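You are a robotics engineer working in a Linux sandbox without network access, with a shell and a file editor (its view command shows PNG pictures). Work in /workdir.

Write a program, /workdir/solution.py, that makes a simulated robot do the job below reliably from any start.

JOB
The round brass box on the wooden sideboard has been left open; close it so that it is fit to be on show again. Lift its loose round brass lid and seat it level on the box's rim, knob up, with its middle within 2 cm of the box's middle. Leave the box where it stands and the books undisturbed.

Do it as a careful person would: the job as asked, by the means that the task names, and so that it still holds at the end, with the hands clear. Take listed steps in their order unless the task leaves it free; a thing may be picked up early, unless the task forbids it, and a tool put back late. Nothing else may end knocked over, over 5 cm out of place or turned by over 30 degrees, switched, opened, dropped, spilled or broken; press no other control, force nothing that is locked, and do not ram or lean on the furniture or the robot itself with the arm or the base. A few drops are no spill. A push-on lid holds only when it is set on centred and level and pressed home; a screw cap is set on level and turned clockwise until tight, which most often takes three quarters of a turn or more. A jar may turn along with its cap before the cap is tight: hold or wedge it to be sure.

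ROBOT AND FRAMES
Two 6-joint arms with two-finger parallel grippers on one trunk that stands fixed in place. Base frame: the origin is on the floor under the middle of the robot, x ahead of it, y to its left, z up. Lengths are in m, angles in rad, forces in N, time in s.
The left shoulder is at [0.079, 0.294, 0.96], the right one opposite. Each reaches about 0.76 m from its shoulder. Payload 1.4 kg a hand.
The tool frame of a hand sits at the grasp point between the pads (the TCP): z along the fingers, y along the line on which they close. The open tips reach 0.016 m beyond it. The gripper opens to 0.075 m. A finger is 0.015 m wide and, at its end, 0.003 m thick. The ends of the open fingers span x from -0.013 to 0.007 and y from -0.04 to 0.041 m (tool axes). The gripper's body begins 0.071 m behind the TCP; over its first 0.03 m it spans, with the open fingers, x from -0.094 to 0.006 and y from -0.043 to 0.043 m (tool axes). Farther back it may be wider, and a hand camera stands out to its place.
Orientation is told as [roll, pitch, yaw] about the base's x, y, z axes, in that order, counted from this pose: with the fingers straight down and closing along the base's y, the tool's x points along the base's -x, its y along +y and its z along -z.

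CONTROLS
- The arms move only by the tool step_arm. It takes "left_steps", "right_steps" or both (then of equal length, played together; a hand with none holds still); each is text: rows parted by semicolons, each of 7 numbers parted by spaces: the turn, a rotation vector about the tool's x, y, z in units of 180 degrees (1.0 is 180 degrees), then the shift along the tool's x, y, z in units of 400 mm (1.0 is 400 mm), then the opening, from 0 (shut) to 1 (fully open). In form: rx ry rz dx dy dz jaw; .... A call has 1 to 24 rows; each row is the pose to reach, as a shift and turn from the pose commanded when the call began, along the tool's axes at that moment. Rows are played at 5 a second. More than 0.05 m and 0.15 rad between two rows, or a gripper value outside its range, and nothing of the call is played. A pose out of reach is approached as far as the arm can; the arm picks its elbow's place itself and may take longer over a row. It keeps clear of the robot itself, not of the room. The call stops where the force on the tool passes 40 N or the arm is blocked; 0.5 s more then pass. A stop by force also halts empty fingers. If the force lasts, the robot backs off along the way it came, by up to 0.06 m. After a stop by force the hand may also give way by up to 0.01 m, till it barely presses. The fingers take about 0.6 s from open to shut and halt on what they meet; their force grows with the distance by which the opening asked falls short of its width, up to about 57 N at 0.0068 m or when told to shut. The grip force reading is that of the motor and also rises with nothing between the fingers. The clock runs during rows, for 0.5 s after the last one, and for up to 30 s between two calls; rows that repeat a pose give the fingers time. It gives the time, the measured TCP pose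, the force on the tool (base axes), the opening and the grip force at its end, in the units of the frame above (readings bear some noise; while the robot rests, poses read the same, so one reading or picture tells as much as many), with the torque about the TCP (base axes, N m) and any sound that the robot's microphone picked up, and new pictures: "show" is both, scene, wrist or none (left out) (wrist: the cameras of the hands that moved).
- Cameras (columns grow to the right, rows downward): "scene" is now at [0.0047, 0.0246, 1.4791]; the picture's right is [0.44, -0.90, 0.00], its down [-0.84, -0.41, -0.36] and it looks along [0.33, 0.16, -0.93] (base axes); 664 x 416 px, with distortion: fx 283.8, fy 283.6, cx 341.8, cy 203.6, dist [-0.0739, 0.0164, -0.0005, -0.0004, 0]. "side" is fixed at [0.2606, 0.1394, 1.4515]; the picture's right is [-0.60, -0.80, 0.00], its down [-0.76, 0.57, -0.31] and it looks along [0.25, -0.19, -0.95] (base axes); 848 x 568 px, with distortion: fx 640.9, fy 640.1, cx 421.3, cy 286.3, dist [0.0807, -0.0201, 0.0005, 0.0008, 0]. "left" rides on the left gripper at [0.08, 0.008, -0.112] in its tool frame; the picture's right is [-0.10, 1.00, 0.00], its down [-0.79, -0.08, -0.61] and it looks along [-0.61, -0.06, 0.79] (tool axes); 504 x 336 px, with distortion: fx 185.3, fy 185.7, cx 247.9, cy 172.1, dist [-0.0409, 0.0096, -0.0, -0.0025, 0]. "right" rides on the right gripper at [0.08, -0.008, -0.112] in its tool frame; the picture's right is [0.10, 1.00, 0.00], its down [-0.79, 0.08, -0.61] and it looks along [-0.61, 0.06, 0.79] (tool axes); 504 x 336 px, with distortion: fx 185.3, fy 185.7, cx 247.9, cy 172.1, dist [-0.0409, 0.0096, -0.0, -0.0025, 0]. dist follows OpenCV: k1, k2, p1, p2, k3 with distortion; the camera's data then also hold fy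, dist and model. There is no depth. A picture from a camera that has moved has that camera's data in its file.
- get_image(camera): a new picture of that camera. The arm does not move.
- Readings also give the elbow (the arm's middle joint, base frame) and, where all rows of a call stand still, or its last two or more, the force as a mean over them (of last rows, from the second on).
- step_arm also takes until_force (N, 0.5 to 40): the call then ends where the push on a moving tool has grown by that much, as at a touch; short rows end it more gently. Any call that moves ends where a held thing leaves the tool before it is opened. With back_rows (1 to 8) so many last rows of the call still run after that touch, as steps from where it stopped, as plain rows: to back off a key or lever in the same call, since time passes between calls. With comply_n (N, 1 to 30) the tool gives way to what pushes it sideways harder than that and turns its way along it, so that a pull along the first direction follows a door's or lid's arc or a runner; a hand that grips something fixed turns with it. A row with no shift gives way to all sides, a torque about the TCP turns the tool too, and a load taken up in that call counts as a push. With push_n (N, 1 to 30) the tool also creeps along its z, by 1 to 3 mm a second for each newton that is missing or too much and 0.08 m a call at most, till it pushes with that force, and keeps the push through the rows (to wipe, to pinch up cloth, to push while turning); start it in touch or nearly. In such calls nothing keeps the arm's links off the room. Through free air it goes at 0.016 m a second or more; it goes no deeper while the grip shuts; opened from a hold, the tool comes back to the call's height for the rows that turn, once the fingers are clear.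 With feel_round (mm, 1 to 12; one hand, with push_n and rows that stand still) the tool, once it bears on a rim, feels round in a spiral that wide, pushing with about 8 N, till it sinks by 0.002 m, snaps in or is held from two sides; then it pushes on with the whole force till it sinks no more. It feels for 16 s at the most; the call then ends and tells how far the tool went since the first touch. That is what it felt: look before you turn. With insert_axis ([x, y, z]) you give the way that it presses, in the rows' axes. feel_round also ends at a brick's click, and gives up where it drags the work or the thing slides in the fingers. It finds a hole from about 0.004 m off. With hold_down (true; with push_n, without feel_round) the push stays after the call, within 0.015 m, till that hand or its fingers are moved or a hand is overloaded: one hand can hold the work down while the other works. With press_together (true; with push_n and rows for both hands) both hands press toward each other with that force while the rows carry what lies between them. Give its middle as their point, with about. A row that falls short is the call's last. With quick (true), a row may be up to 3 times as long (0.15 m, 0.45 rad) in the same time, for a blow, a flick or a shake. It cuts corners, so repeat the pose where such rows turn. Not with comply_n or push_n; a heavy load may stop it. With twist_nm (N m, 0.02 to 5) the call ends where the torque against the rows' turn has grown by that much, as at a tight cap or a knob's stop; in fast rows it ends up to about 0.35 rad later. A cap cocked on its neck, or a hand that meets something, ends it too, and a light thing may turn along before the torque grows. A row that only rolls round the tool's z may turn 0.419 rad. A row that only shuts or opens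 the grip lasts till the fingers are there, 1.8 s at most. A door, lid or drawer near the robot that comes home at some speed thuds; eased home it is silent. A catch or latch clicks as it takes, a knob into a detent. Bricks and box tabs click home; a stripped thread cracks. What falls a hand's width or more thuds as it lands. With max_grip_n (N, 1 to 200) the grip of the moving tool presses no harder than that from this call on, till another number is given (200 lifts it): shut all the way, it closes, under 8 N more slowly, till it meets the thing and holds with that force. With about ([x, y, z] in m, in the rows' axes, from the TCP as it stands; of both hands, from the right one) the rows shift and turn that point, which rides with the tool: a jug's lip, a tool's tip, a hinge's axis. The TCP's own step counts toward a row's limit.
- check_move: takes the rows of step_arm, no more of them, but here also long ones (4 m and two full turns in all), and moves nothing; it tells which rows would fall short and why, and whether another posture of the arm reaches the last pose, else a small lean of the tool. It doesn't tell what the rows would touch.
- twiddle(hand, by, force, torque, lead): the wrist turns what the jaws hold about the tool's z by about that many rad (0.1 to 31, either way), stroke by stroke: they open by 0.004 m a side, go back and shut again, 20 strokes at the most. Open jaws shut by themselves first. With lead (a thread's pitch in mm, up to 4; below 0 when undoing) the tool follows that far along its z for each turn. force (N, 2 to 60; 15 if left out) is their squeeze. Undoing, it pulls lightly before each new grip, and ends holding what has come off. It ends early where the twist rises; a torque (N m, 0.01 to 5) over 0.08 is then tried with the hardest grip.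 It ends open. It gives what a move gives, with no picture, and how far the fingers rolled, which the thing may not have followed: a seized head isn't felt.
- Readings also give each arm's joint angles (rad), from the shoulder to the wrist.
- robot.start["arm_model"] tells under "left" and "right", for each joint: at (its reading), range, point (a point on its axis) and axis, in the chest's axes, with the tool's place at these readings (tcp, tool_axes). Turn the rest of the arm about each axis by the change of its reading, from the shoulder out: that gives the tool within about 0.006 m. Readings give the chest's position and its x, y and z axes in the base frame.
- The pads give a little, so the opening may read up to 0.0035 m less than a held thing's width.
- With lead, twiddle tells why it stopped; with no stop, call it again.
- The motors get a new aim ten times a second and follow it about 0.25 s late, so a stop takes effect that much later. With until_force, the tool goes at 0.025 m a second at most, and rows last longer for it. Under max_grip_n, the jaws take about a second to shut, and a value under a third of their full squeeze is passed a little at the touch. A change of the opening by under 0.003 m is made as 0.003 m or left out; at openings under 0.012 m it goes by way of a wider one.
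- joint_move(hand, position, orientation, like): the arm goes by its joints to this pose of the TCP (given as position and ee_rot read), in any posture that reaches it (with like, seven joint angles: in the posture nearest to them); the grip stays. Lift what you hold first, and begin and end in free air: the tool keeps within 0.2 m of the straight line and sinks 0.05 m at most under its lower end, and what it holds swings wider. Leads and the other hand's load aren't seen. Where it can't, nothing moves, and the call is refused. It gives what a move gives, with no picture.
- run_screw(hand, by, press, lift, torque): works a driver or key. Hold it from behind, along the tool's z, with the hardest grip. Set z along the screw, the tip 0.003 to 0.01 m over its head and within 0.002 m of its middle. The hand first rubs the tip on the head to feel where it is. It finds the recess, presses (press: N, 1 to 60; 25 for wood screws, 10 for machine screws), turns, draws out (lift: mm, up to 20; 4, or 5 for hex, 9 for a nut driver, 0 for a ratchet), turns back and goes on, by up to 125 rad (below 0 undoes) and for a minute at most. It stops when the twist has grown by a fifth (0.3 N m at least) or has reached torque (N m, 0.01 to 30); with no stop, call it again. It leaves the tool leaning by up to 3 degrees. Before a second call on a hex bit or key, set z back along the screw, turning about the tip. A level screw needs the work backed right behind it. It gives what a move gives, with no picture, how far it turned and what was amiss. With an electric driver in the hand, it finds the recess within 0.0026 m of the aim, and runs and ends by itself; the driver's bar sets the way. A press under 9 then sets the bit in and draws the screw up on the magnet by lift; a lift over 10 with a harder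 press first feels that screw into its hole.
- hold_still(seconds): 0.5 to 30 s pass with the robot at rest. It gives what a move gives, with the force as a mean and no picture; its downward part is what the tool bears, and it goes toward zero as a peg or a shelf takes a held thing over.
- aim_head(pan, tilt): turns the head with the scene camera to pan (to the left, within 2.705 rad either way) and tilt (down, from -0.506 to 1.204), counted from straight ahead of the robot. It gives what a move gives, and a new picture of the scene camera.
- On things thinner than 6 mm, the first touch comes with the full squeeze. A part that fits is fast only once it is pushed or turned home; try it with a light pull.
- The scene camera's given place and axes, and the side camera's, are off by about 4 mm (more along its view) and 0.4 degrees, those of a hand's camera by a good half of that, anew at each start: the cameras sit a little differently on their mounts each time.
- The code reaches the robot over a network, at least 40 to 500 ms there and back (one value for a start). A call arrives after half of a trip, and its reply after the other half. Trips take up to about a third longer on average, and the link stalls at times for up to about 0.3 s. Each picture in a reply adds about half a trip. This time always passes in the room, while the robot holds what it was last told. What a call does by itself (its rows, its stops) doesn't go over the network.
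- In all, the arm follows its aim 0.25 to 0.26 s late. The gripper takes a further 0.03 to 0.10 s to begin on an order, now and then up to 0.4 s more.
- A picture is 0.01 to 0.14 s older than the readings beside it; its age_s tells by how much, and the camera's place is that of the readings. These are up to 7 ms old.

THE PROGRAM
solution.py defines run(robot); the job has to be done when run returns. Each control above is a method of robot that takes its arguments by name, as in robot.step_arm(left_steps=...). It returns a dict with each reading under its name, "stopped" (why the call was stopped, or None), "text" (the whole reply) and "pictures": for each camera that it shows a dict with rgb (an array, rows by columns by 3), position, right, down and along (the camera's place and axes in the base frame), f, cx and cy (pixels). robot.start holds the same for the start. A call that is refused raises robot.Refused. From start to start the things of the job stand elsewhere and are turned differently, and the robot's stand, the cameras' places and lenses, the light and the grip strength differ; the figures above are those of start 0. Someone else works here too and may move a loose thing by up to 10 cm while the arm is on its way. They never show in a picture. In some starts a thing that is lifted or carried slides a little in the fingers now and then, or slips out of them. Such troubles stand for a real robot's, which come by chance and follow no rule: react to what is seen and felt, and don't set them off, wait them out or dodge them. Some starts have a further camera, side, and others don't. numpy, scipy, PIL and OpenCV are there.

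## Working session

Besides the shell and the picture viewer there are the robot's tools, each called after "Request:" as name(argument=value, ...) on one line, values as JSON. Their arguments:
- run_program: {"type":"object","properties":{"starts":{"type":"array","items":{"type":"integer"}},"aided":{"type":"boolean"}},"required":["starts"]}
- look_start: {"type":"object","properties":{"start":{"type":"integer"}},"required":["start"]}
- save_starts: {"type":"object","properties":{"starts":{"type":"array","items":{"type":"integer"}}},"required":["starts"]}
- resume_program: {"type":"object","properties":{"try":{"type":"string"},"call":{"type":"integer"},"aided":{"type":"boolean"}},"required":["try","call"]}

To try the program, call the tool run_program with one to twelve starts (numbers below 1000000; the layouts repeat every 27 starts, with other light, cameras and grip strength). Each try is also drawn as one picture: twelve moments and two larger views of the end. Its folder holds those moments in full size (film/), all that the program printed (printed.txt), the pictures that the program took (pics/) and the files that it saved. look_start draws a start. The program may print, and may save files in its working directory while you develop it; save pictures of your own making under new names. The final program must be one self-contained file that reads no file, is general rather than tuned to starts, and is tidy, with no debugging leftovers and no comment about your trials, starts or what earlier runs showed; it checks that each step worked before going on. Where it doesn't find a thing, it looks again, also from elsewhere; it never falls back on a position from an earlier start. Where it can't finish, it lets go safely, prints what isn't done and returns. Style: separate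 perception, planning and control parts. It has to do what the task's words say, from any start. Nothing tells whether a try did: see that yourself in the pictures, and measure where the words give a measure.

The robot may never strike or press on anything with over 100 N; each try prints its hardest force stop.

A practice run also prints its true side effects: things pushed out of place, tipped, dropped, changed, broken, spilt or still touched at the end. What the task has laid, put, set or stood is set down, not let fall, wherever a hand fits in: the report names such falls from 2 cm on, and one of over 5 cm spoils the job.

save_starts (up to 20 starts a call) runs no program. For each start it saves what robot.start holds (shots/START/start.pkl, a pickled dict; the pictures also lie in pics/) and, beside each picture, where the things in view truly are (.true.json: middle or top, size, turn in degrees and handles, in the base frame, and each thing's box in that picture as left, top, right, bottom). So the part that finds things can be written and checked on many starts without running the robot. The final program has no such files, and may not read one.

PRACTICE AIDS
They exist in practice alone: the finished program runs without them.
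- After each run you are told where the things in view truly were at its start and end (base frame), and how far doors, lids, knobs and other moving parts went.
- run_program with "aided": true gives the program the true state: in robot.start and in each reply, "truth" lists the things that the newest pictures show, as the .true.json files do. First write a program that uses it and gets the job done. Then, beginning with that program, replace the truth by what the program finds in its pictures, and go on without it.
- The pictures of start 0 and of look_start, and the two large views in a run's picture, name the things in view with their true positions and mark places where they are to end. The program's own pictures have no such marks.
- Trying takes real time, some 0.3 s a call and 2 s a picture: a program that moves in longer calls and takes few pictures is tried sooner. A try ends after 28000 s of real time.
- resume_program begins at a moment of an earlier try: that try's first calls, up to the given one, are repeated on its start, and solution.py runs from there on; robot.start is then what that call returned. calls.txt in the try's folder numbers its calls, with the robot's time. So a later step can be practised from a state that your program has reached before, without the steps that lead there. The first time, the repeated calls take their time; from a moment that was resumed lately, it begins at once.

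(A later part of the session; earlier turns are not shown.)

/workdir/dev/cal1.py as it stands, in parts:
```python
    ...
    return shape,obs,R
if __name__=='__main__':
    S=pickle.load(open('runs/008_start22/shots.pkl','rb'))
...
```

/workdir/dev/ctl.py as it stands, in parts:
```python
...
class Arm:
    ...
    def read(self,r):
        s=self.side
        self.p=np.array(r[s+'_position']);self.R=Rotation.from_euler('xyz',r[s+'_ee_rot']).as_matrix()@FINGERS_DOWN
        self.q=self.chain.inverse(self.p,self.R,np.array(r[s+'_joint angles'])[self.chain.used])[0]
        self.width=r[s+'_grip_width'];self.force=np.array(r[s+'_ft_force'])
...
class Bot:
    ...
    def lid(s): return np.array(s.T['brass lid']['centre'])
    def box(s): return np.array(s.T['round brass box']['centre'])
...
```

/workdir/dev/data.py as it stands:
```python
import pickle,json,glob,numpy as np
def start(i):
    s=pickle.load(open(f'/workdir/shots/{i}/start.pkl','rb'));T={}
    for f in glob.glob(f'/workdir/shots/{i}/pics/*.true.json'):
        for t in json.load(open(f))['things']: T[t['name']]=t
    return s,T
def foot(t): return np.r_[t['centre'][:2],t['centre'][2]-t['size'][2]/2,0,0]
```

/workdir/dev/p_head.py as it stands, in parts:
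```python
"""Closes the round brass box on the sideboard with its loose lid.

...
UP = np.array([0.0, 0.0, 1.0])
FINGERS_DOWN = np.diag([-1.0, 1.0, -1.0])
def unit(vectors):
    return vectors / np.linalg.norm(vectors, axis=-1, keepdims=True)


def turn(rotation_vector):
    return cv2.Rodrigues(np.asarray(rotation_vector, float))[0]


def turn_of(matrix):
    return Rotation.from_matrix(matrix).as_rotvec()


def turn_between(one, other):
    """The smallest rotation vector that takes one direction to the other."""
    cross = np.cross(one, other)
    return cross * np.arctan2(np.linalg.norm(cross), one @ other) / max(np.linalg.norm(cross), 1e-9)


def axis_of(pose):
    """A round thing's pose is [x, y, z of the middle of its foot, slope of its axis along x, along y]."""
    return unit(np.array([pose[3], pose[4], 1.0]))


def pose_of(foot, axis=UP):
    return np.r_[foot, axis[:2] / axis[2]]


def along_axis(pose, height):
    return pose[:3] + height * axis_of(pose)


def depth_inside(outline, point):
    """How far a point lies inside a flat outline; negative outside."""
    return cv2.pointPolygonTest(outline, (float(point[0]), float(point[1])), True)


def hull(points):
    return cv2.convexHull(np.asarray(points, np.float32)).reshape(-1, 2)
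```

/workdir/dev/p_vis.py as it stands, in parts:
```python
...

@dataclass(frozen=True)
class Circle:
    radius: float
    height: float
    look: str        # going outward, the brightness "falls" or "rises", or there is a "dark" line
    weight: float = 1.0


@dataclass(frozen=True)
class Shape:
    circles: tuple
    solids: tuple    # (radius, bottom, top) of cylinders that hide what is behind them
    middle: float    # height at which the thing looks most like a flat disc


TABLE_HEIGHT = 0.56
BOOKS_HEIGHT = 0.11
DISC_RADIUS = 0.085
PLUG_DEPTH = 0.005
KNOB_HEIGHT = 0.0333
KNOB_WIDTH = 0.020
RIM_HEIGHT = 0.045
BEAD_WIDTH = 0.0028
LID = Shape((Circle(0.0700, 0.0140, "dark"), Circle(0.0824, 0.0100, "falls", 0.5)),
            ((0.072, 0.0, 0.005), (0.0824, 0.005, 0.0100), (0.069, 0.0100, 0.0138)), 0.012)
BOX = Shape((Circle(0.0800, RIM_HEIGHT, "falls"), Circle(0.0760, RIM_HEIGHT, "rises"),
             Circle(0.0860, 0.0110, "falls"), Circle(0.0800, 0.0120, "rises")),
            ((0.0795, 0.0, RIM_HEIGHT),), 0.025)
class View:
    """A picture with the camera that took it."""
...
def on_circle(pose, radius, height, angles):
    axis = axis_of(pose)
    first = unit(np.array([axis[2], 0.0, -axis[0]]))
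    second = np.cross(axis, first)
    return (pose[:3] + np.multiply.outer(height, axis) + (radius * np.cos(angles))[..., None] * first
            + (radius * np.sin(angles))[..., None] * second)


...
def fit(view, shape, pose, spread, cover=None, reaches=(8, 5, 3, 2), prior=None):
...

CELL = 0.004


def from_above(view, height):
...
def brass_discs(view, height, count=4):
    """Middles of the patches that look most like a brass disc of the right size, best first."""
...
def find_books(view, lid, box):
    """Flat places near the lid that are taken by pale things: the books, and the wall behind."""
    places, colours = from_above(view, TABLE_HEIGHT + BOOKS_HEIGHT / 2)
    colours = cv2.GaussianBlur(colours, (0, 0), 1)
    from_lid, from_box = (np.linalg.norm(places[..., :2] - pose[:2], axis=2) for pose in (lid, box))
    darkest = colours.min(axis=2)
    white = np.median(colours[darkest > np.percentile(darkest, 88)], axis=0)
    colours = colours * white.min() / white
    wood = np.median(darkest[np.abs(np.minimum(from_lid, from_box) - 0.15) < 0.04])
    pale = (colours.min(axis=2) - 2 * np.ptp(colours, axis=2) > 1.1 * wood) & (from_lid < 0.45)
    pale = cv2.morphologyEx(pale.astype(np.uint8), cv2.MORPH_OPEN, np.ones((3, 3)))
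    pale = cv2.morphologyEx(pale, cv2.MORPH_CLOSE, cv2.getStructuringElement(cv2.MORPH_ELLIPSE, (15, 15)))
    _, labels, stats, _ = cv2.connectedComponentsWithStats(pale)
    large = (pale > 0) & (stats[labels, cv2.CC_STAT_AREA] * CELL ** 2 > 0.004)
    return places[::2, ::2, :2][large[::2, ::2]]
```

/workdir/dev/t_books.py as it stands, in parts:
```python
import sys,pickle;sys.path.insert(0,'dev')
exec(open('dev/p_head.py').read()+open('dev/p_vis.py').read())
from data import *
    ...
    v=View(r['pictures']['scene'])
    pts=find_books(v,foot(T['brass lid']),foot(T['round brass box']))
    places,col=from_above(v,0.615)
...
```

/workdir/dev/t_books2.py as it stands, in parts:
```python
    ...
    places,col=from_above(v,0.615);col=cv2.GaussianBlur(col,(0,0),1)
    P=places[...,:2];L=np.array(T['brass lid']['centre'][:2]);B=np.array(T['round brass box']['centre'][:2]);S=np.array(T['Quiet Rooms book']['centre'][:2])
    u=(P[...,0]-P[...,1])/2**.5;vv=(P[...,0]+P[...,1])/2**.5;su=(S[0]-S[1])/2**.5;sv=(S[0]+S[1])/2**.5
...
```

View /workdir/m.png

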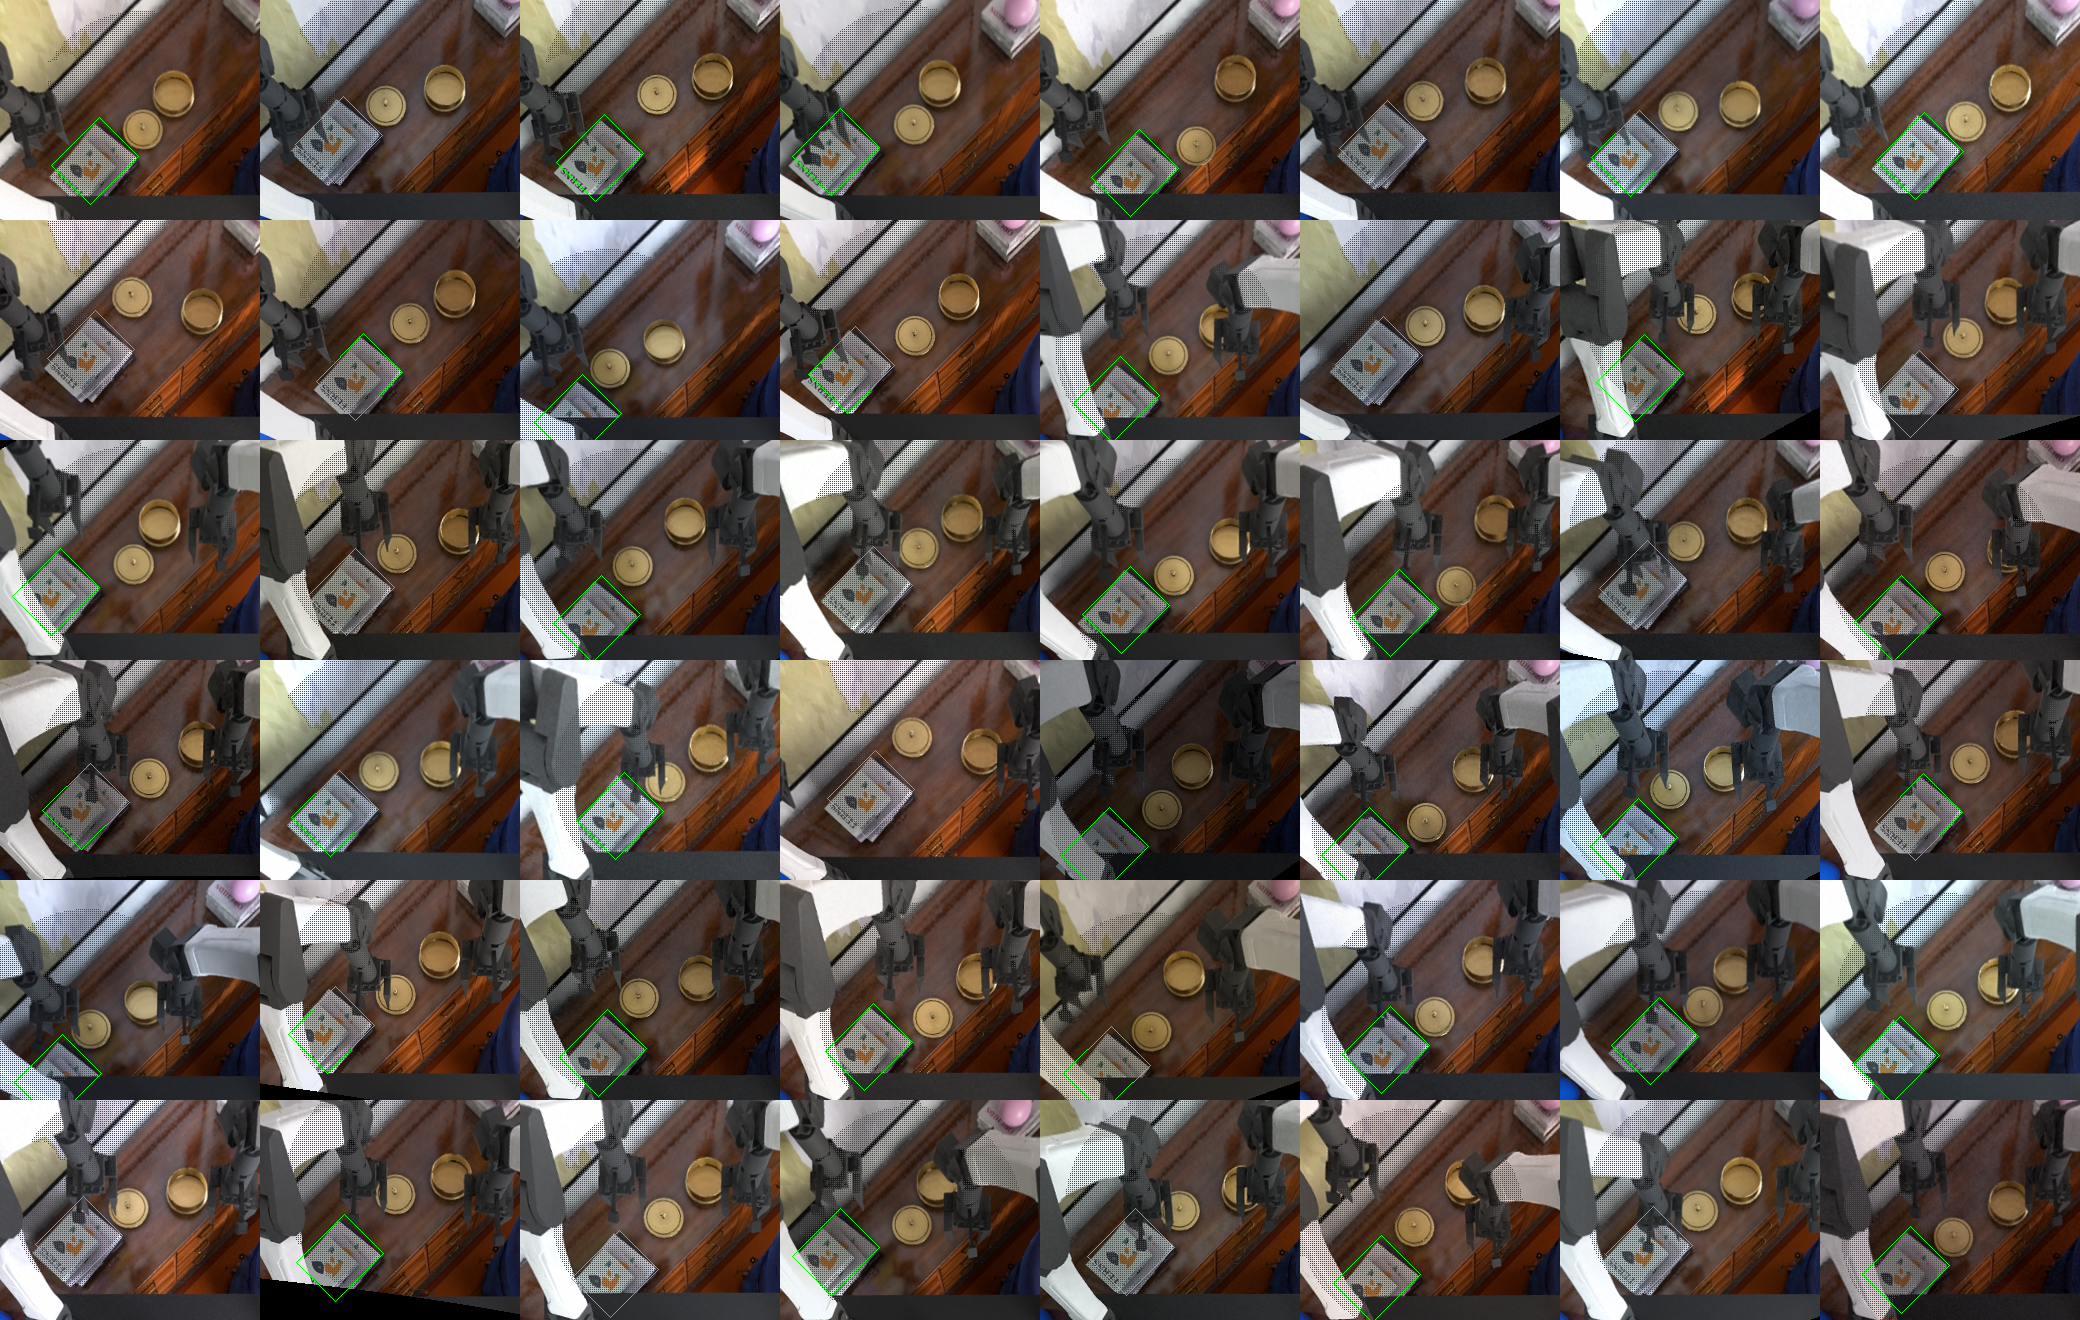

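```bash
cd /workdir && python - <<'E'
s=open('dev/p_head.py').read()
s=s.replace('''def axis_of(pose):''','''@dataclass(frozen=True)
class Frame:
    """Where a hand's TCP is and how it is turned."""
    position: np.ndarray
    rotation: np.ndarray

    def shifted(self, shift):
        return Frame(self.position + shift, self.rotation)

    def turned(self, rotation_vector, about):
        rotation = turn(rotation_vector)
        return Frame(about + rotation @ (self.position - about), rotation @ self.rotation)

    def drawn_back(self, back, up):
        return self.shifted(up * UP - back * self.rotation[:, 2])

    def toward(self, other, share):
        return Frame(self.position + share * (other.position - self.position),
                     self.rotation @ turn(share * turn_of(self.rotation.T @ other.rotation)))

    def place_of(self, point_in_tool):
        return self.position + self.rotation @ point_in_tool


def axis_of(pose):''')
s=s.replace('''def depth_inside(outline, point):
    """How far a point lies inside a flat outline; negative outside."""
    return cv2.pointPolygonTest(outline, (float(point[0]), float(point[1])), True)


def hull(points):
    return cv2.convexHull(np.asarray(points, np.float32)).reshape(-1, 2)
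''','''def carried_along(pose, before, after):
    """The pose of a thing that rides with a hand from one frame to another."""
    rotation = after.rotation @ before.rotation.T
    return pose_of(after.position + rotation @ (pose[:3] - before.position), rotation @ axis_of(pose))


def flat_distance(one, other):
    return np.linalg.norm(one[..., :2] - other[..., :2], axis=-1)


class Setback(Exception):
    """A step did not work; the job goes on from a fresh look."""
''')
open('dev/p_head.py','w').write(s)
s=open('dev/p_vis.py').read()
s=s.replace("> 1.1 * wood) & (from_lid < 0.45)","> 1.1 * wood) & (darkest > 1.25 * wood)\n    pale &= (from_lid < 0.45) & (places[..., 0] > TRUNK_SHADOW)")
s=s.replace("CELL = 0.004\n","CELL = 0.004\nTRUNK_SHADOW = 0.23    # nearer than this the trunk hides the sideboard from the head\n")
s+='''def search(view, shape, heights, spread, least_support):
    """The best match of a shape anywhere in a picture, standing at one of the heights, or None."""
    matches = [(None, least_support)]
    for height in heights:
        for middle in brass_discs(view, height + shape.middle):
            matches.append(fit(view, shape, pose_of(middle - shape.middle * UP), spread, reaches=(3, 2, 2))[:2])
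    return max(matches, key=lambda match: match[1])[0]


def search_lid(view):
    return search(view, LID, (TABLE_HEIGHT, TABLE_HEIGHT + RIM_HEIGHT), (0.02, 0.02, 0.005, 0.05, 0.05), 0.6)


def search_box(view):
    return search(view, BOX, (TABLE_HEIGHT,), (0.02, 0.02, 0.002, 0.01, 0.01), 0.53)


def measure_lid(view, guess):
    spread = (0.02, 0.02, 0.02, 0.1, 0.1)
    pose = fit(view, replace(LID, circles=LID.circles[:1]), guess, spread, reaches=(14, 10, 8, 5, 3))[0]
    pose, support = fit(view, LID, pose, spread, reaches=(3, 2), prior=guess)[:2]
    return pose if support > 0.5 else None


def measure_box(view, guess, lid=None):
    if lid is None:
        pose, support = fit(view, BOX, guess, (0.02, 0.02, 0.02, 0.1, 0.1), reaches=(14, 10, 8, 5, 3, 2))[:2]
    else:
        pose, support = fit(view, BOX, guess, (0.01, 0.01, 0.01, 0.02, 0.02), (LID, lid), reaches=(8, 5, 3, 2))[:2]
    return pose if support > 0.35 else None


'''
open('dev/p_vis.py','w').write(s)
E
cat > dev/p_plan.py <<'E'
# ----------------------------------------------------------------------------- planning

KNOB_IN_TOOL = np.array([-0.003, 0.0, 0.004])
CAMERA_IN_TOOL = np.array([0.08, 0.0, -0.112])
CAMERA_RADIUS = 0.022
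STRAIGHTEST_ELBOW = 0.33
LEANS = np.radians(np.arange(30, 66, 2))            # of the fingers from straight down, away from the shoulder
STEEPER_LEANS = np.radians([24, 18, 12, 6, 0])
MOST_LEAN_ON_TABLE = np.radians(56.5)               # beyond this the hand's camera would meet the sideboard
SWINGS = np.radians([0, 10, -10, 20, -20, 30, -30, 40, -40, 50, -50, 60, -60])
RELAY_COST = np.radians(13)                         # a second pick is worth this much less lean


class Chain:
    """An arm's kinematics, from the robot's own model of it."""

    def __init__(self, start, side):
        model = start["arm_model"][side]
        chest, origin = np.array(start["chest axes"]).T, np.array(start["chest position"])
        self.used = [index for index, axis in enumerate(model["axis"]) if any(axis)]
        self.zero = np.array(model["at"])[self.used]
        self.lowest, self.highest = np.array(model["range"])[self.used].T
        self.lowest[2] = STRAIGHTEST_ELBOW
        self.points = np.array(model["point"])[self.used] @ chest.T + origin
        self.axes = unit(np.array(model["axis"])[self.used] @ chest.T)
        self.tool = Frame(chest @ model["tcp"] + origin,
                          Rotation.from_matrix(chest @ np.array(model["tool_axes"]).T).as_matrix())

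    def forward(self, joints):
        """The tool's frame, and a point on each joint's axis and its direction."""
        link, points, axes = Frame(np.zeros(3), np.eye(3)), [], []
        for point, axis, angle in zip(self.points, self.axes, joints - self.zero):
            points.append(link.place_of(point))
            axes.append(link.rotation @ axis)
            link = link.turned(axes[-1] * angle, points[-1])
        tool = Frame(link.place_of(self.tool.position), link.rotation @ self.tool.rotation)
        return tool, np.array(points), np.array(axes)

    def inverse(self, frame, joints):
        """The joints that come nearest to a frame, and by how much they miss it."""
        for _ in range(40):
            tool, points, axes = self.forward(joints)
            miss = np.r_[frame.position - tool.position, 0.3 * turn_of(frame.rotation @ tool.rotation.T)]
            slope = np.vstack([np.cross(axes, tool.position - points).T, 0.3 * axes.T])
            for _ in range(2):
                step = np.linalg.solve(slope.T @ slope + 1e-6 * np.eye(6), slope.T @ miss)
                slope[:, (joints <= self.lowest) & (step < 0) | (joints >= self.highest) & (step > 0)] = 0
            if np.abs(step).max() < 1e-4:
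                break
            joints = np.clip(joints + step * min(1, 0.3 / np.abs(step).max()), self.lowest, self.highest)
        return joints, np.linalg.norm(miss)

    def outward(self, place):
        return unit((place - self.points[0]) * [1, 1, 0])

    def facing(self, place, lean, swing=0.0):
        """The turn of a hand that leans toward a place, swung aside from the arm's own plane."""
        x, y, _ = self.outward(place)
        return turn((np.arctan2(y, x) + swing) * UP) @ turn([0, -lean, 0]) @ FINGERS_DOWN

    def reaches(self, frame, spare=0.0):
        return self.inverse(frame.shifted(spare * self.outward(frame.position)), self.zero)[1] < 2e-4


@dataclass(frozen=True)
class Scene:
    lid: np.ndarray
    box: np.ndarray
    books: np.ndarray

    def from_books(self, place):
        return flat_distance(self.books, place).min(initial=1.0)


@dataclass(frozen=True)
class Hold:
    """How a hand stands to the lid while it has the knob."""
    lean: float
    swing: float = 0.0

    def frame(self, chain, lid):
        knob = along_axis(lid, KNOB_HEIGHT)
        rotation = turn(turn_between(UP, axis_of(lid))) @ chain.facing(knob, self.lean, self.swing)
        return Frame(knob - rotation @ KNOB_IN_TOOL, rotation)


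@dataclass(frozen=True)
class Move:
    """One carry of the lid by one hand: onto the box, or to a spot on the sideboard."""
    side: str
    take: Hold
    leave: Hold
    spot: np.ndarray = None


def seated(box):
    return pose_of(along_axis(box, RIM_HEIGHT - PLUG_DEPTH), axis_of(box))


def spare_reach(lean):
    """Reach to keep in hand for errors; at the arm's limit a great deal of lean buys little of it."""
    return np.interp(np.degrees(lean), [40, 56, 64], [0.010, 0.002, -0.002])


def camera_is_clear(frame, scene):
    for back, up in ((0.0, 0.0), (0.03, 0.02)):
        camera = frame.drawn_back(back, up).place_of(CAMERA_IN_TOOL)
        height = camera[2] - CAMERA_RADIUS - scene.box[2]
        if height < BOOKS_HEIGHT and scene.from_books(camera) < CAMERA_RADIUS + 0.02:
            return False
        if height < RIM_HEIGHT + 0.005 and flat_distance(camera, scene.box) < DISC_RADIUS + CAMERA_RADIUS + 0.01:
            return False
    return True


def find_hold(chain, lid, lean, scene, spare):
    """A hold at this lean that the arm reaches with its camera clear, swung aside no more than needed."""
    for swing in SWINGS:
        frame = Hold(lean, swing).frame(chain, lid)
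        if camera_is_clear(frame, scene) and chain.reaches(frame, spare):
            return Hold(lean, swing)
        if swing == 0 and not chain.reaches(frame, spare):
            break
    return None


def seating_holds(chain, scene):
    """The holds with which an arm can seat the lid, from the least lean on."""
    holds = (find_hold(chain, seated(scene.box), lean, scene, spare_reach(lean)) for lean in LEANS)
    return [hold for hold in holds if hold]


def direct_move(side, chain, scene, holds):
    for leave in holds:
        lean = min(leave.lean, MOST_LEAN_ON_TABLE)
        take = find_hold(chain, scene.lid, lean, scene, max(spare_reach(lean), 0.0))
        if take:
            return Move(side, take, leave)
        if leave.lean >= MOST_LEAN_ON_TABLE:
            break
    return None


def free_spots(scene):
    """Places for the lid, the roomiest first. Whatever lies between things that stand on the sideboard is sideboard."""
    angles = np.linspace(0, 2 * np.pi, 24)
    feet = [on_circle(pose_of(pose[:3]), radius, 0.0, angles)[:, :2] for pose, radius in ((scene.box, DISC_RADIUS), (scene.lid, 0.04))]
    top = cv2.convexHull(np.vstack(feet + [scene.books]).astype(np.float32))
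    steps = np.arange(-0.3, 0.3, 0.01)
    spots = []
    for place in scene.lid[:2] + np.stack(np.meshgrid(steps, steps), -1).reshape(-1, 2):
        room = min(cv2.pointPolygonTest(top, tuple(place), True),
                   flat_distance(place, scene.box) - 2 * DISC_RADIUS, scene.from_books(place) - DISC_RADIUS - 0.01)
        if room > 0.012:
            spots.append((room, pose_of(np.r_[place, scene.box[2]])))
    return [spot for _, spot in sorted(spots, key=lambda item: -item[0])]


def relay_move(chains, scene, seater, lean):
    """A carry to a spot from which the seating arm can take the lid at the lean it needs."""
    lean = min(lean, MOST_LEAN_ON_TABLE)
    takes = []
    for side, chain in chains.items():
        holds = (find_hold(chain, scene.lid, first, scene, spare_reach(first))
                 for first in np.r_[LEANS[0], STEEPER_LEANS, LEANS[1:]] if first <= MOST_LEAN_ON_TABLE)
        takes += [(side, take) for take in [next(filter(None, holds), None)] if take]
    for spot in free_spots(scene):
        if find_hold(chains[seater], spot, lean, scene, 0.02):
            for side, take in sorted(takes, key=lambda item: item[1].lean):
                leave = find_hold(chains[side], spot, take.lean, scene, 0.01)
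                if leave:
                    return Move(side, take, leave, spot)
    return None


def plan_move(chains, scene):
    """The next carry: straight onto the box if one hand can do that well, else first to where the other can."""
    holds = {side: seating_holds(chain, scene) for side, chain in chains.items()}
    able = sorted((side for side in chains if holds[side]), key=lambda side: holds[side][0].lean)
    if not able:
        raise Setback("the box is out of reach")
    direct = min(filter(None, (direct_move(side, chains[side], scene, holds[side]) for side in able)),
                 key=lambda move: move.leave.lean + abs(move.take.swing) / 5, default=None)
    least_lean = holds[able[0]][0].lean
    if direct and direct.leave.lean < max(least_lean + RELAY_COST, np.radians(49)):
        return direct
    move = relay_move(chains, scene, able[0], least_lean) or direct
    if move is None:
        raise Setback("no hand can take the lid where it lies")
    return move


E
cat > dev/t_plan.py <<'E'
import sys,pickle,time;sys.path.insert(0,'dev')
exec(open('dev/p_head.py').read()+open('dev/p_vis.py').read()+open('dev/p_plan.py').read())
from data import *
np.set_printoptions(linewidth=200,suppress=True,precision=3)
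def true_books(T):
    t=T['Quiet Rooms book'];q=cv2.boxPoints((t['centre'][:2],t['size'][:2],t['yaw']))
    g=np.stack(np.meshgrid(np.arange(0.23,1,0.008),np.arange(-.2,.8,0.008)),-1).reshape(-1,2)
    return g[[cv2.pointPolygonTest(q,tuple(p),False)>=0 or 0.79<(p[0]+p[1])/2**.5<0.85 for p in g]]
def show(m): return '%-5s take %2.0f/%3.0f leave %2.0f/%3.0f %s'%(m.side,*np.degrees([m.take.lean,m.take.swing,m.leave.lean,m.leave.swing]),'' if m.spot is None else m.spot[:2])
if __name__=='__main__':
  for i in range(27):
    s,T=start(i);chains={h:Chain(s,h) for h in('left','right')}
    sc=Scene(foot(T['brass lid']),foot(T['round brass box']),true_books(T));t=time.time();out=[]
    try:
        for k in range(3):
            m=plan_move(chains,sc);out.append(show(m))
            if m.spot is None: break
            out.append('v=%.2f'%(m.spot[:2].sum()/2**.5));sc=replace(sc,lid=m.spot)
    except Setback as e: out.append(str(e))
    print(i,' | '.join(out),'%.1fs'%(time.time()-t))
E
python dev/t_plan.py
```

```text
0 right take 30/  0 leave 30/  0  0.1s
1 left  take 34/ 20 leave 34/  0  0.1s
2 right take 56/  0 leave 56/  0  0.2s
3 right take 46/  0 leave 46/  0  0.1s
4 left  take 40/ 10 leave 40/  0  0.1s
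5 left  take 30/ 20 leave 30/  0 [0.501 0.095] | v=0.42 | right take 42/  0 leave 42/  0  1.8s
6 left  take 34/  0 leave 34/  0 [0.549 0.126] | v=0.48 | right take 56/  0 leave 56/  0  1.0s
7 right take 52/  0 leave 52/  0  0.2s
8 left  take 48/  0 leave 48/  0  0.2s
9 left  take 30/ 20 leave 30/  0 [0.532 0.078] | v=0.43 | right take 36/  0 leave 36/  0  2.4s
10 left  take 56/ 20 leave 56/  0  0.2s
11 left  take 30/ 20 leave 30/  0 [0.516 0.086] | v=0.43 | right take 54/  0 leave 54/  0  1.5s
12 right take 38/  0 leave 38/  0  0.2s
13 right take 52/  0 leave 52/  0  0.2s
14 left  take 30/ 20 leave 30/  0 [0.525 0.094] | v=0.44 | right take 52/  0 leave 52/  0  1.5s
15 left  take 36/ 20 leave 36/  0  0.2s
16 right take 42/  0 leave 42/  0  0.2s
17 left  take 38/ 20 leave 38/  0  0.2s
18 right take 40/  0 leave 40/  0  0.1s
19 no hand can take the lid where it lies 5.7s
20 left  take 30/  0 leave 30/  0  0.1s
21 right take 30/  0 leave 30/  0  0.1s
22 left  take 30/  0 leave 30/  0  0.2s
23 left  take 30/  0 leave 30/ 10 [0.572 0.104] | v=0.48 | right take 56/  0 leave 56/  0  1.3s
24 left  take 30/  0 leave 30/  0  0.1s
25 right take 56/  0 leave 64/  0  0.2s
26 left  take 44/ 20 leave 44/  0  0.2s
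```

```bash
cd /workdir && cat > /tmp/t.py <<'E'
import sys;sys.path.insert(0,'dev')
from t_plan import *
import t_plan
for i,h,what in ((19,'left','lid'),(25,'right','box'),(25,'right','lid'),(6,'right','box'),(10,'left','box'),(2,'right','box')):
    s,T=start(i);c=Chain(s,h)
    pose=foot(T['brass lid']) if what=='lid' else seated(foot(T['round brass box']))
    row=[]
    for lean in (44,48,52,56,60,64,68):
        f=Hold(np.radians(lean)).frame(c,pose);lo,hi=-.05,.05
        for _ in range(12):
            m=(lo+hi)/2
            if c.reaches(f,m): lo=m
            else: hi=m
        row.append(lo*1e3)
    print(i,h,what,np.round(row,1))
E
python /tmp/t.py
```

```text
19 left lid [-29.6 -19.3 -10.3  -2.8   3.1   7.3   9.7]
25 right box [-42.3 -31.  -21.  -12.4  -5.2   0.3   4.1]
25 right lid [-22.9 -12.5  -3.5   4.    9.9  14.1  16.5]
6 right box [-26.7 -15.4  -5.4   3.2  10.4  15.9  19.8]
10 left box [-26.3 -15.1  -5.1   3.5  10.7  16.2  20. ]
2 right box [-26.  -14.7  -4.7   4.   11.1  16.7  20.5]
```

```bash
cd /workdir && python - <<'E'
s=open('dev/p_plan.py').read()
s=s.replace("KNOB_IN_TOOL = np.array([-0.003, 0.0, 0.004])\n","")
s=s.replace('''    def frame(self, chain, lid):
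        knob =''','''    @property
    def knob_in_tool(self):
        """Midway across the pads; the farther the hand has to lean, the nearer to their tips."""
        return np.array([-0.003, 0.0, np.interp(np.degrees(self.lean), [44, 54], [0.004, 0.009])])

    def frame(self, chain, lid):
        knob =''').replace("rotation @ KNOB_IN_TOOL","rotation @ self.knob_in_tool")
s=s.replace("np.radians(56.5) ","np.radians(58)   ")
s=s.replace("[40, 56, 64], [0.010, 0.002, -0.002]","[40, 56, 64], [0.012, 0.004, 0.0]")
s=s.replace("max(spare_reach(lean), 0.0)","spare_reach(lean)")
open('dev/p_plan.py','w').write(s)
E
python dev/t_plan.py
cat > dev/p_ctl.py <<'E'
# ----------------------------------------------------------------------------- control

DEAD_BAND = np.array([4, 15, 8, 6.5, 6, 6]) * 1e-3       # rad that a moving joint trails its aim, by friction
GIVE = np.array([0.024, 0.024, 0.024, 0.17, 0.17, 0.17])  # rad that a joint yields to the lid, for each m of lever
READY_OPENING = 0.7
MOST_ROWS = 24


class Arm:
    """Moves one hand. The joints are soft and stick, so each is aimed past its goal by as much as it will trail."""

    def __init__(self, robot, side):
        self.robot, self.side = robot, side
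        self.chain = Chain(robot.start, side)
        self.opening = 1.0
        self.loaded = False
        self.parked = False
        self.droop = np.zeros(6)
        self._read(robot.start)
        self._set_aim(self.frame)

    def _read(self, reply):
        turned = Rotation.from_euler("xyz", reply[f"{self.side}_ee_rot"]).as_matrix()
        self.frame = Frame(np.array(reply[f"{self.side}_position"]), turned @ FINGERS_DOWN)
        self.joints = np.array(reply[f"{self.side}_joint angles"])[self.chain.used]
        self.width = reply[f"{self.side}_grip_width"]

    def _set_aim(self, frame):
        self.aim, self.aim_joints = frame, self.chain.inverse(frame, self.joints)[0]

    def _sag(self, joints):
        tool, points, axes = self.chain.forward(joints)
        return self.loaded * GIVE * np.cross(axes, tool.position - points)[:, 2]

    def _play(self, aims):
        """Sends the joints' aims as rows of step_arm."""
        for first in range(0, len(aims), MOST_ROWS):
            batch = aims[first:first + MOST_ROWS]
            frames = [self.chain.forward(joints)[0] for joints in batch]
            to_tool = self.aim.rotation.T
            rows = [np.r_[turn_of(to_tool @ frame.rotation) / np.pi, to_tool @ (frame.position - self.aim.position) / 0.4,
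                          self.opening] for frame in frames]
            text = ";".join(" ".join(f"{value:.6f}" for value in row) for row in rows)
            reply = self.robot.step_arm(**{f"{self.side}_steps": text})
            self._read(reply)
            self.parked = False
            self.aim, self.aim_joints = frames[-1], batch[-1]
            trouble = reply["stopped"] or next((key for key in reply if "out of reach" in key), None)
            if trouble:
                self._set_aim(self.frame)
                raise Setback(f"{self.side} arm: {trouble}")

    def _follow(self, path, in_free_air=True):
        """Takes the joints along a path, and learns from where they stop how they droop."""
        start = joints = self.joints
        pull = (self.aim_joints - joints - self.droop - self._sag(joints)) / DEAD_BAND
        aims = []
        for goal in path:
            pull = np.clip(pull + 4 * (goal - joints) / DEAD_BAND, -1, 1)
            aims.append(goal + self.droop + self._sag(goal) + pull * DEAD_BAND)
            joints = goal
        self._play(aims)
        if in_free_air:
            lag = self.aim_joints - self.joints - self._sag(self.joints)
            moved = (np.abs(pull) > 0.6) & ((self.joints - start) * pull > 0.002)
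            self.droop = np.where(moved, lag - np.sign(pull) * DEAD_BAND, np.clip(self.droop, lag - DEAD_BAND, lag + DEAD_BAND))

    def _joints_for(self, frame, near):
        misfit = self.chain.forward(self.joints)[0].position - self.frame.position
        return self.chain.inverse(frame.shifted(misfit), near)[0]

    def glide(self, *frames, step=0.012):
        """Straight lines from frame to frame."""
        path, here = [self.joints], self.frame
        for frame in frames:
            count = int(1 + max(np.linalg.norm(frame.position - here.position) / step,
                                np.linalg.norm(turn_of(here.rotation.T @ frame.rotation)) / 0.07))
            for share in np.arange(1, count + 1) / count:
                path.append(self._joints_for(here.toward(frame, share), path[-1]))
            here = frame
        self._follow(path[1:])

    def settle(self, frame, within=0.0015, tries=3):
        for _ in range(tries):
            self.glide(frame, step=0.006)
            if np.linalg.norm(self.frame.position - frame.position) < within:
                break

    def travel(self, frame):
        """A long way through free air, by the joints."""
        goal = self._joints_for(frame, self.chain.zero)
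        count = int(2 + np.abs(goal - self.joints).sum() / 0.12)
        self._follow(list(np.linspace(self.joints, goal, count + 1)[1:]))

    def lower(self, drop):
        """Sinks by the shoulder alone: the other joints stay stuck, so the way down is known exactly."""
        tool, points, axes = self.chain.forward(self.joints)
        swing = np.eye(6)[1] * -drop / np.cross(axes[1], tool.position - points[1])[2]
        count = int(1 + abs(drop) / 0.003)
        self._follow([self.joints + swing * share for share in np.arange(1, count + 1) / count], in_free_air=False)

    def grip(self):
        self.opening = 0.0
        self._play([self.aim_joints] * 3)
        self.loaded = self.has_knob()

    def has_knob(self):
        return abs(self.width - KNOB_WIDTH) < 0.005

    def release(self):
        """Takes the strain off the joints, so that the hand stays where it is, and opens."""
        self.loaded = False
        slack = self.joints + self.droop
        self._play([slack] * 2)
        self.opening = READY_OPENING
        self._play([slack] * 3)

    def park(self):
        """Stands the hand upright, high and out of the head's view of the sideboard."""
        if self.parked:
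            return
        shoulder = self.chain.points[0]
        place = np.array([shoulder[0] + 0.25, shoulder[1] * 1.15, 0.86])
        frame = Frame(place, self.chain.facing(place, 0.0))
        like = np.insert(self.chain.inverse(frame, self.chain.zero)[0], 2, 0.0)
        reply = self.robot.joint_move(hand=self.side, position=place.tolist(), like=like.tolist(),
                                      orientation=Rotation.from_matrix(frame.rotation @ FINGERS_DOWN).as_euler("xyz").tolist())
        self._read(reply)
        self._set_aim(self.frame if reply["stopped"] else frame)
        self.parked = not reply["stopped"]

    def look(self):
        return View(self.robot.get_image(camera=self.side)["pictures"][self.side])


E
cat > dev/p_dbg.py <<'E'

# ---- practice only
import pickle
np.set_printoptions(linewidth=200,suppress=True,precision=1)
LOG=[];TRUTH={};SHOTS=[]
def say(*a): LOG.append(' '.join(str(x) for x in a))
class Spy:
    def __init__(s,robot): s._r=robot;s.start=robot.start;s.Refused=robot.Refused;s.last=robot.start;s.rec(robot.start)
    def rec(s,r):
        for t in r.get('truth',[]) or []: TRUTH[t['name']]=t
    def __getattr__(s,n):
        f=getattr(s._r,n)
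        def g(**k):
            r=f(**k);s.rec(r);s.last=r;return r
        return g
_follow=Arm._follow
def follow(self,path,in_free_air=True):
    q0=self.joints
    try: _follow(self,path,in_free_air)
    finally:
        f=self.chain.forward(path[-1])[0];g=self.chain.forward(self.joints)[0];o=self.chain.outward(f.position);e=g.position-f.position
        say('  %s t%.0f n%d err rad/lat/z'%(self.side[0],self.robot.last.get('time',0),len(path)),np.array([e@o,e@np.cross(UP,o),e[2]])*1e3,'dq',((path[-1]-q0)*1e3).round().astype(int),'eq',((self.joints-path[-1])*1e3).round().astype(int),'droop',(self.droop*1e3).round().astype(int),'el %.2f'%self.joints[2],'fk',(g.position-self.frame.position)*1e3,'w',self.width)
Arm._follow=follow
def dump():
    open('log.txt','w').write('\n'.join(LOG)+'\n');pickle.dump(SHOTS,open('shots.pkl','wb'))
E
cat > dev/x1.py <<'E'
def run(robot):
    robot=Spy(robot);arms={h:Arm(robot,h) for h in ('left','right')}
    try:
        for a in arms.values():
            a.park();say(robot.last['text']);say('lag',(a.aim_joints-a.joints)*1e3)
        a=arms['right']
        b=np.array(TRUTH['round brass box']['centre'])
        place=np.array([0.60,0.10,0.72])
        f=Frame(place,a.chain.facing(place,np.radians(70)))
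        a.travel(f);a.settle(f)
        for z in (0.66,0.64,0.63,0.625,0.62,0.615,0.61,0.605,0.60,0.595):
            a.glide(Frame(np.r_[place[:2],z],f.rotation),step=0.006)
            say('z',z,'cam',a.frame.place_of(CAMERA_IN_TOOL)*1e3,robot.last['right_ft_force'])
        v=a.look();say(v.origin*1e3)
        robot.get_image(camera='side')
        a.glide(f)
        try:
            a._play([a.aim_joints+np.eye(6)[2]*(x-a.aim_joints[2])*s for x in (0.25,) for s in np.linspace(0,1,12)]);say(robot.last['text'])
        except Setback as e: say(e,robot.last['text'])
        a.park();say(robot.last['text'])
    finally: dump()
E
cat dev/p_head.py dev/p_vis.py dev/p_plan.py dev/p_ctl.py dev/p_dbg.py dev/x1.py > solution.py
```

```text
0 right take 30/  0 leave 30/  0  0.1s
1 left  take 36/ 20 leave 36/  0  0.2s
2 right take 56/  0 leave 56/  0  0.2s
3 right take 46/  0 leave 46/  0  0.1s
4 left  take 42/ 10 leave 42/  0  0.1s
5 left  take 54/ 20 leave 54/  0  0.2s
6 left  take 34/  0 leave 34/  0 [0.549 0.126] | v=0.48 | right take 56/  0 leave 56/  0  1.0s
7 right take 50/  0 leave 50/  0  0.2s
8 left  take 48/  0 leave 48/  0  0.2s
9 left  take 30/ 20 leave 30/  0 [0.532 0.078] | v=0.43 | right take 36/  0 leave 36/  0  2.4s
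10 left  take 56/ 20 leave 56/  0  0.2s
11 right take 58/  0 leave 58/  0  0.2s
12 right take 40/  0 leave 40/  0  0.1s
13 right take 52/  0 leave 52/  0  0.2s
14 left  take 30/ 20 leave 30/  0 [0.525 0.094] | v=0.44 | right take 52/  0 leave 52/  0  1.4s
15 left  take 36/ 20 leave 36/  0  0.2s
16 right take 42/  0 leave 42/  0  0.2s
17 left  take 38/ 20 leave 38/  0  0.2s
18 right take 40/  0 leave 40/  0  0.1s
19 left  take 58/ 10 leave 58/  0 [0.518 0.046] | v=0.40 | right take 38/  0 leave 38/  0  3.1s
20 left  take 30/  0 leave 30/  0  0.1s
21 right take 30/  0 leave 30/  0  0.1s
22 left  take 30/  0 leave 30/  0  0.1s
23 right take 56/  0 leave 56/  0  0.2s
24 left  take 30/  0 leave 30/  0  0.1s
25 right take 58/  0 leave 62/  0  0.2s
26 left  take 44/ 20 leave 44/  0  0.2s
```

Request:
run_program(starts=[19], aided=true)

```text
start 19: the program ran to its end; ended at 36 s after 22 calls; force stops 0; side effects: none; picture: runs/011_start19/film.png
truly, at the start (base frame, m): brass lid middle [0.728, 0.176, 0.58], turned -160.0 degrees; round brass box middle [0.658, -0.116, 0.582], turned -70.0 degrees; Ferns book middle [0.409, 0.367, 0.651], turned -43.0 degrees; short blue vase middle [0.143, 0.708, 0.707], turned 45.0 degrees; Paper book middle [0.413, 0.342, 0.626], turned -48.0 degrees; Quiet Rooms book middle [0.448, 0.335, 0.601], turned -39.0 degrees; Stone book middle [0.463, 0.335, 0.574], turned -45.0 degrees; tall blue vase middle [-0.001, 0.663, 0.757], turned 45.0 degrees
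truly, at the end (base frame, m): brass lid middle [0.728, 0.176, 0.58], turned -160.0 degrees; round brass box middle [0.658, -0.116, 0.582], turned -70.0 degrees; Ferns book middle [0.409, 0.367, 0.651], turned -43.0 degrees; Paper book middle [0.413, 0.342, 0.626], turned -48.0 degrees; Quiet Rooms book middle [0.448, 0.335, 0.601], turned -39.0 degrees; Stone book middle [0.463, 0.335, 0.574], turned -45.0 degrees; short blue vase middle [0.143, 0.708, 0.707], turned 45.0 degrees
truly, parts that move: near top sideboard drawer slides from 0 (shut) to 300 (open) mm: 0 at the start, 0 to 0 on the way, 0 at the end; far top sideboard drawer slides from 0 (shut) to 300 (open) mm: 0 at the start, 0 to 0 on the way, 0 at the end; near middle sideboard drawer slides from 0 (shut) to 300 (open) mm: 0 at the start, 0 to 0 on the way, 0 at the end; far middle sideboard drawer slides from 0 (shut) to 300 (open) mm: 0 at the start, 0 to 0 on the way, 0 at the end
```

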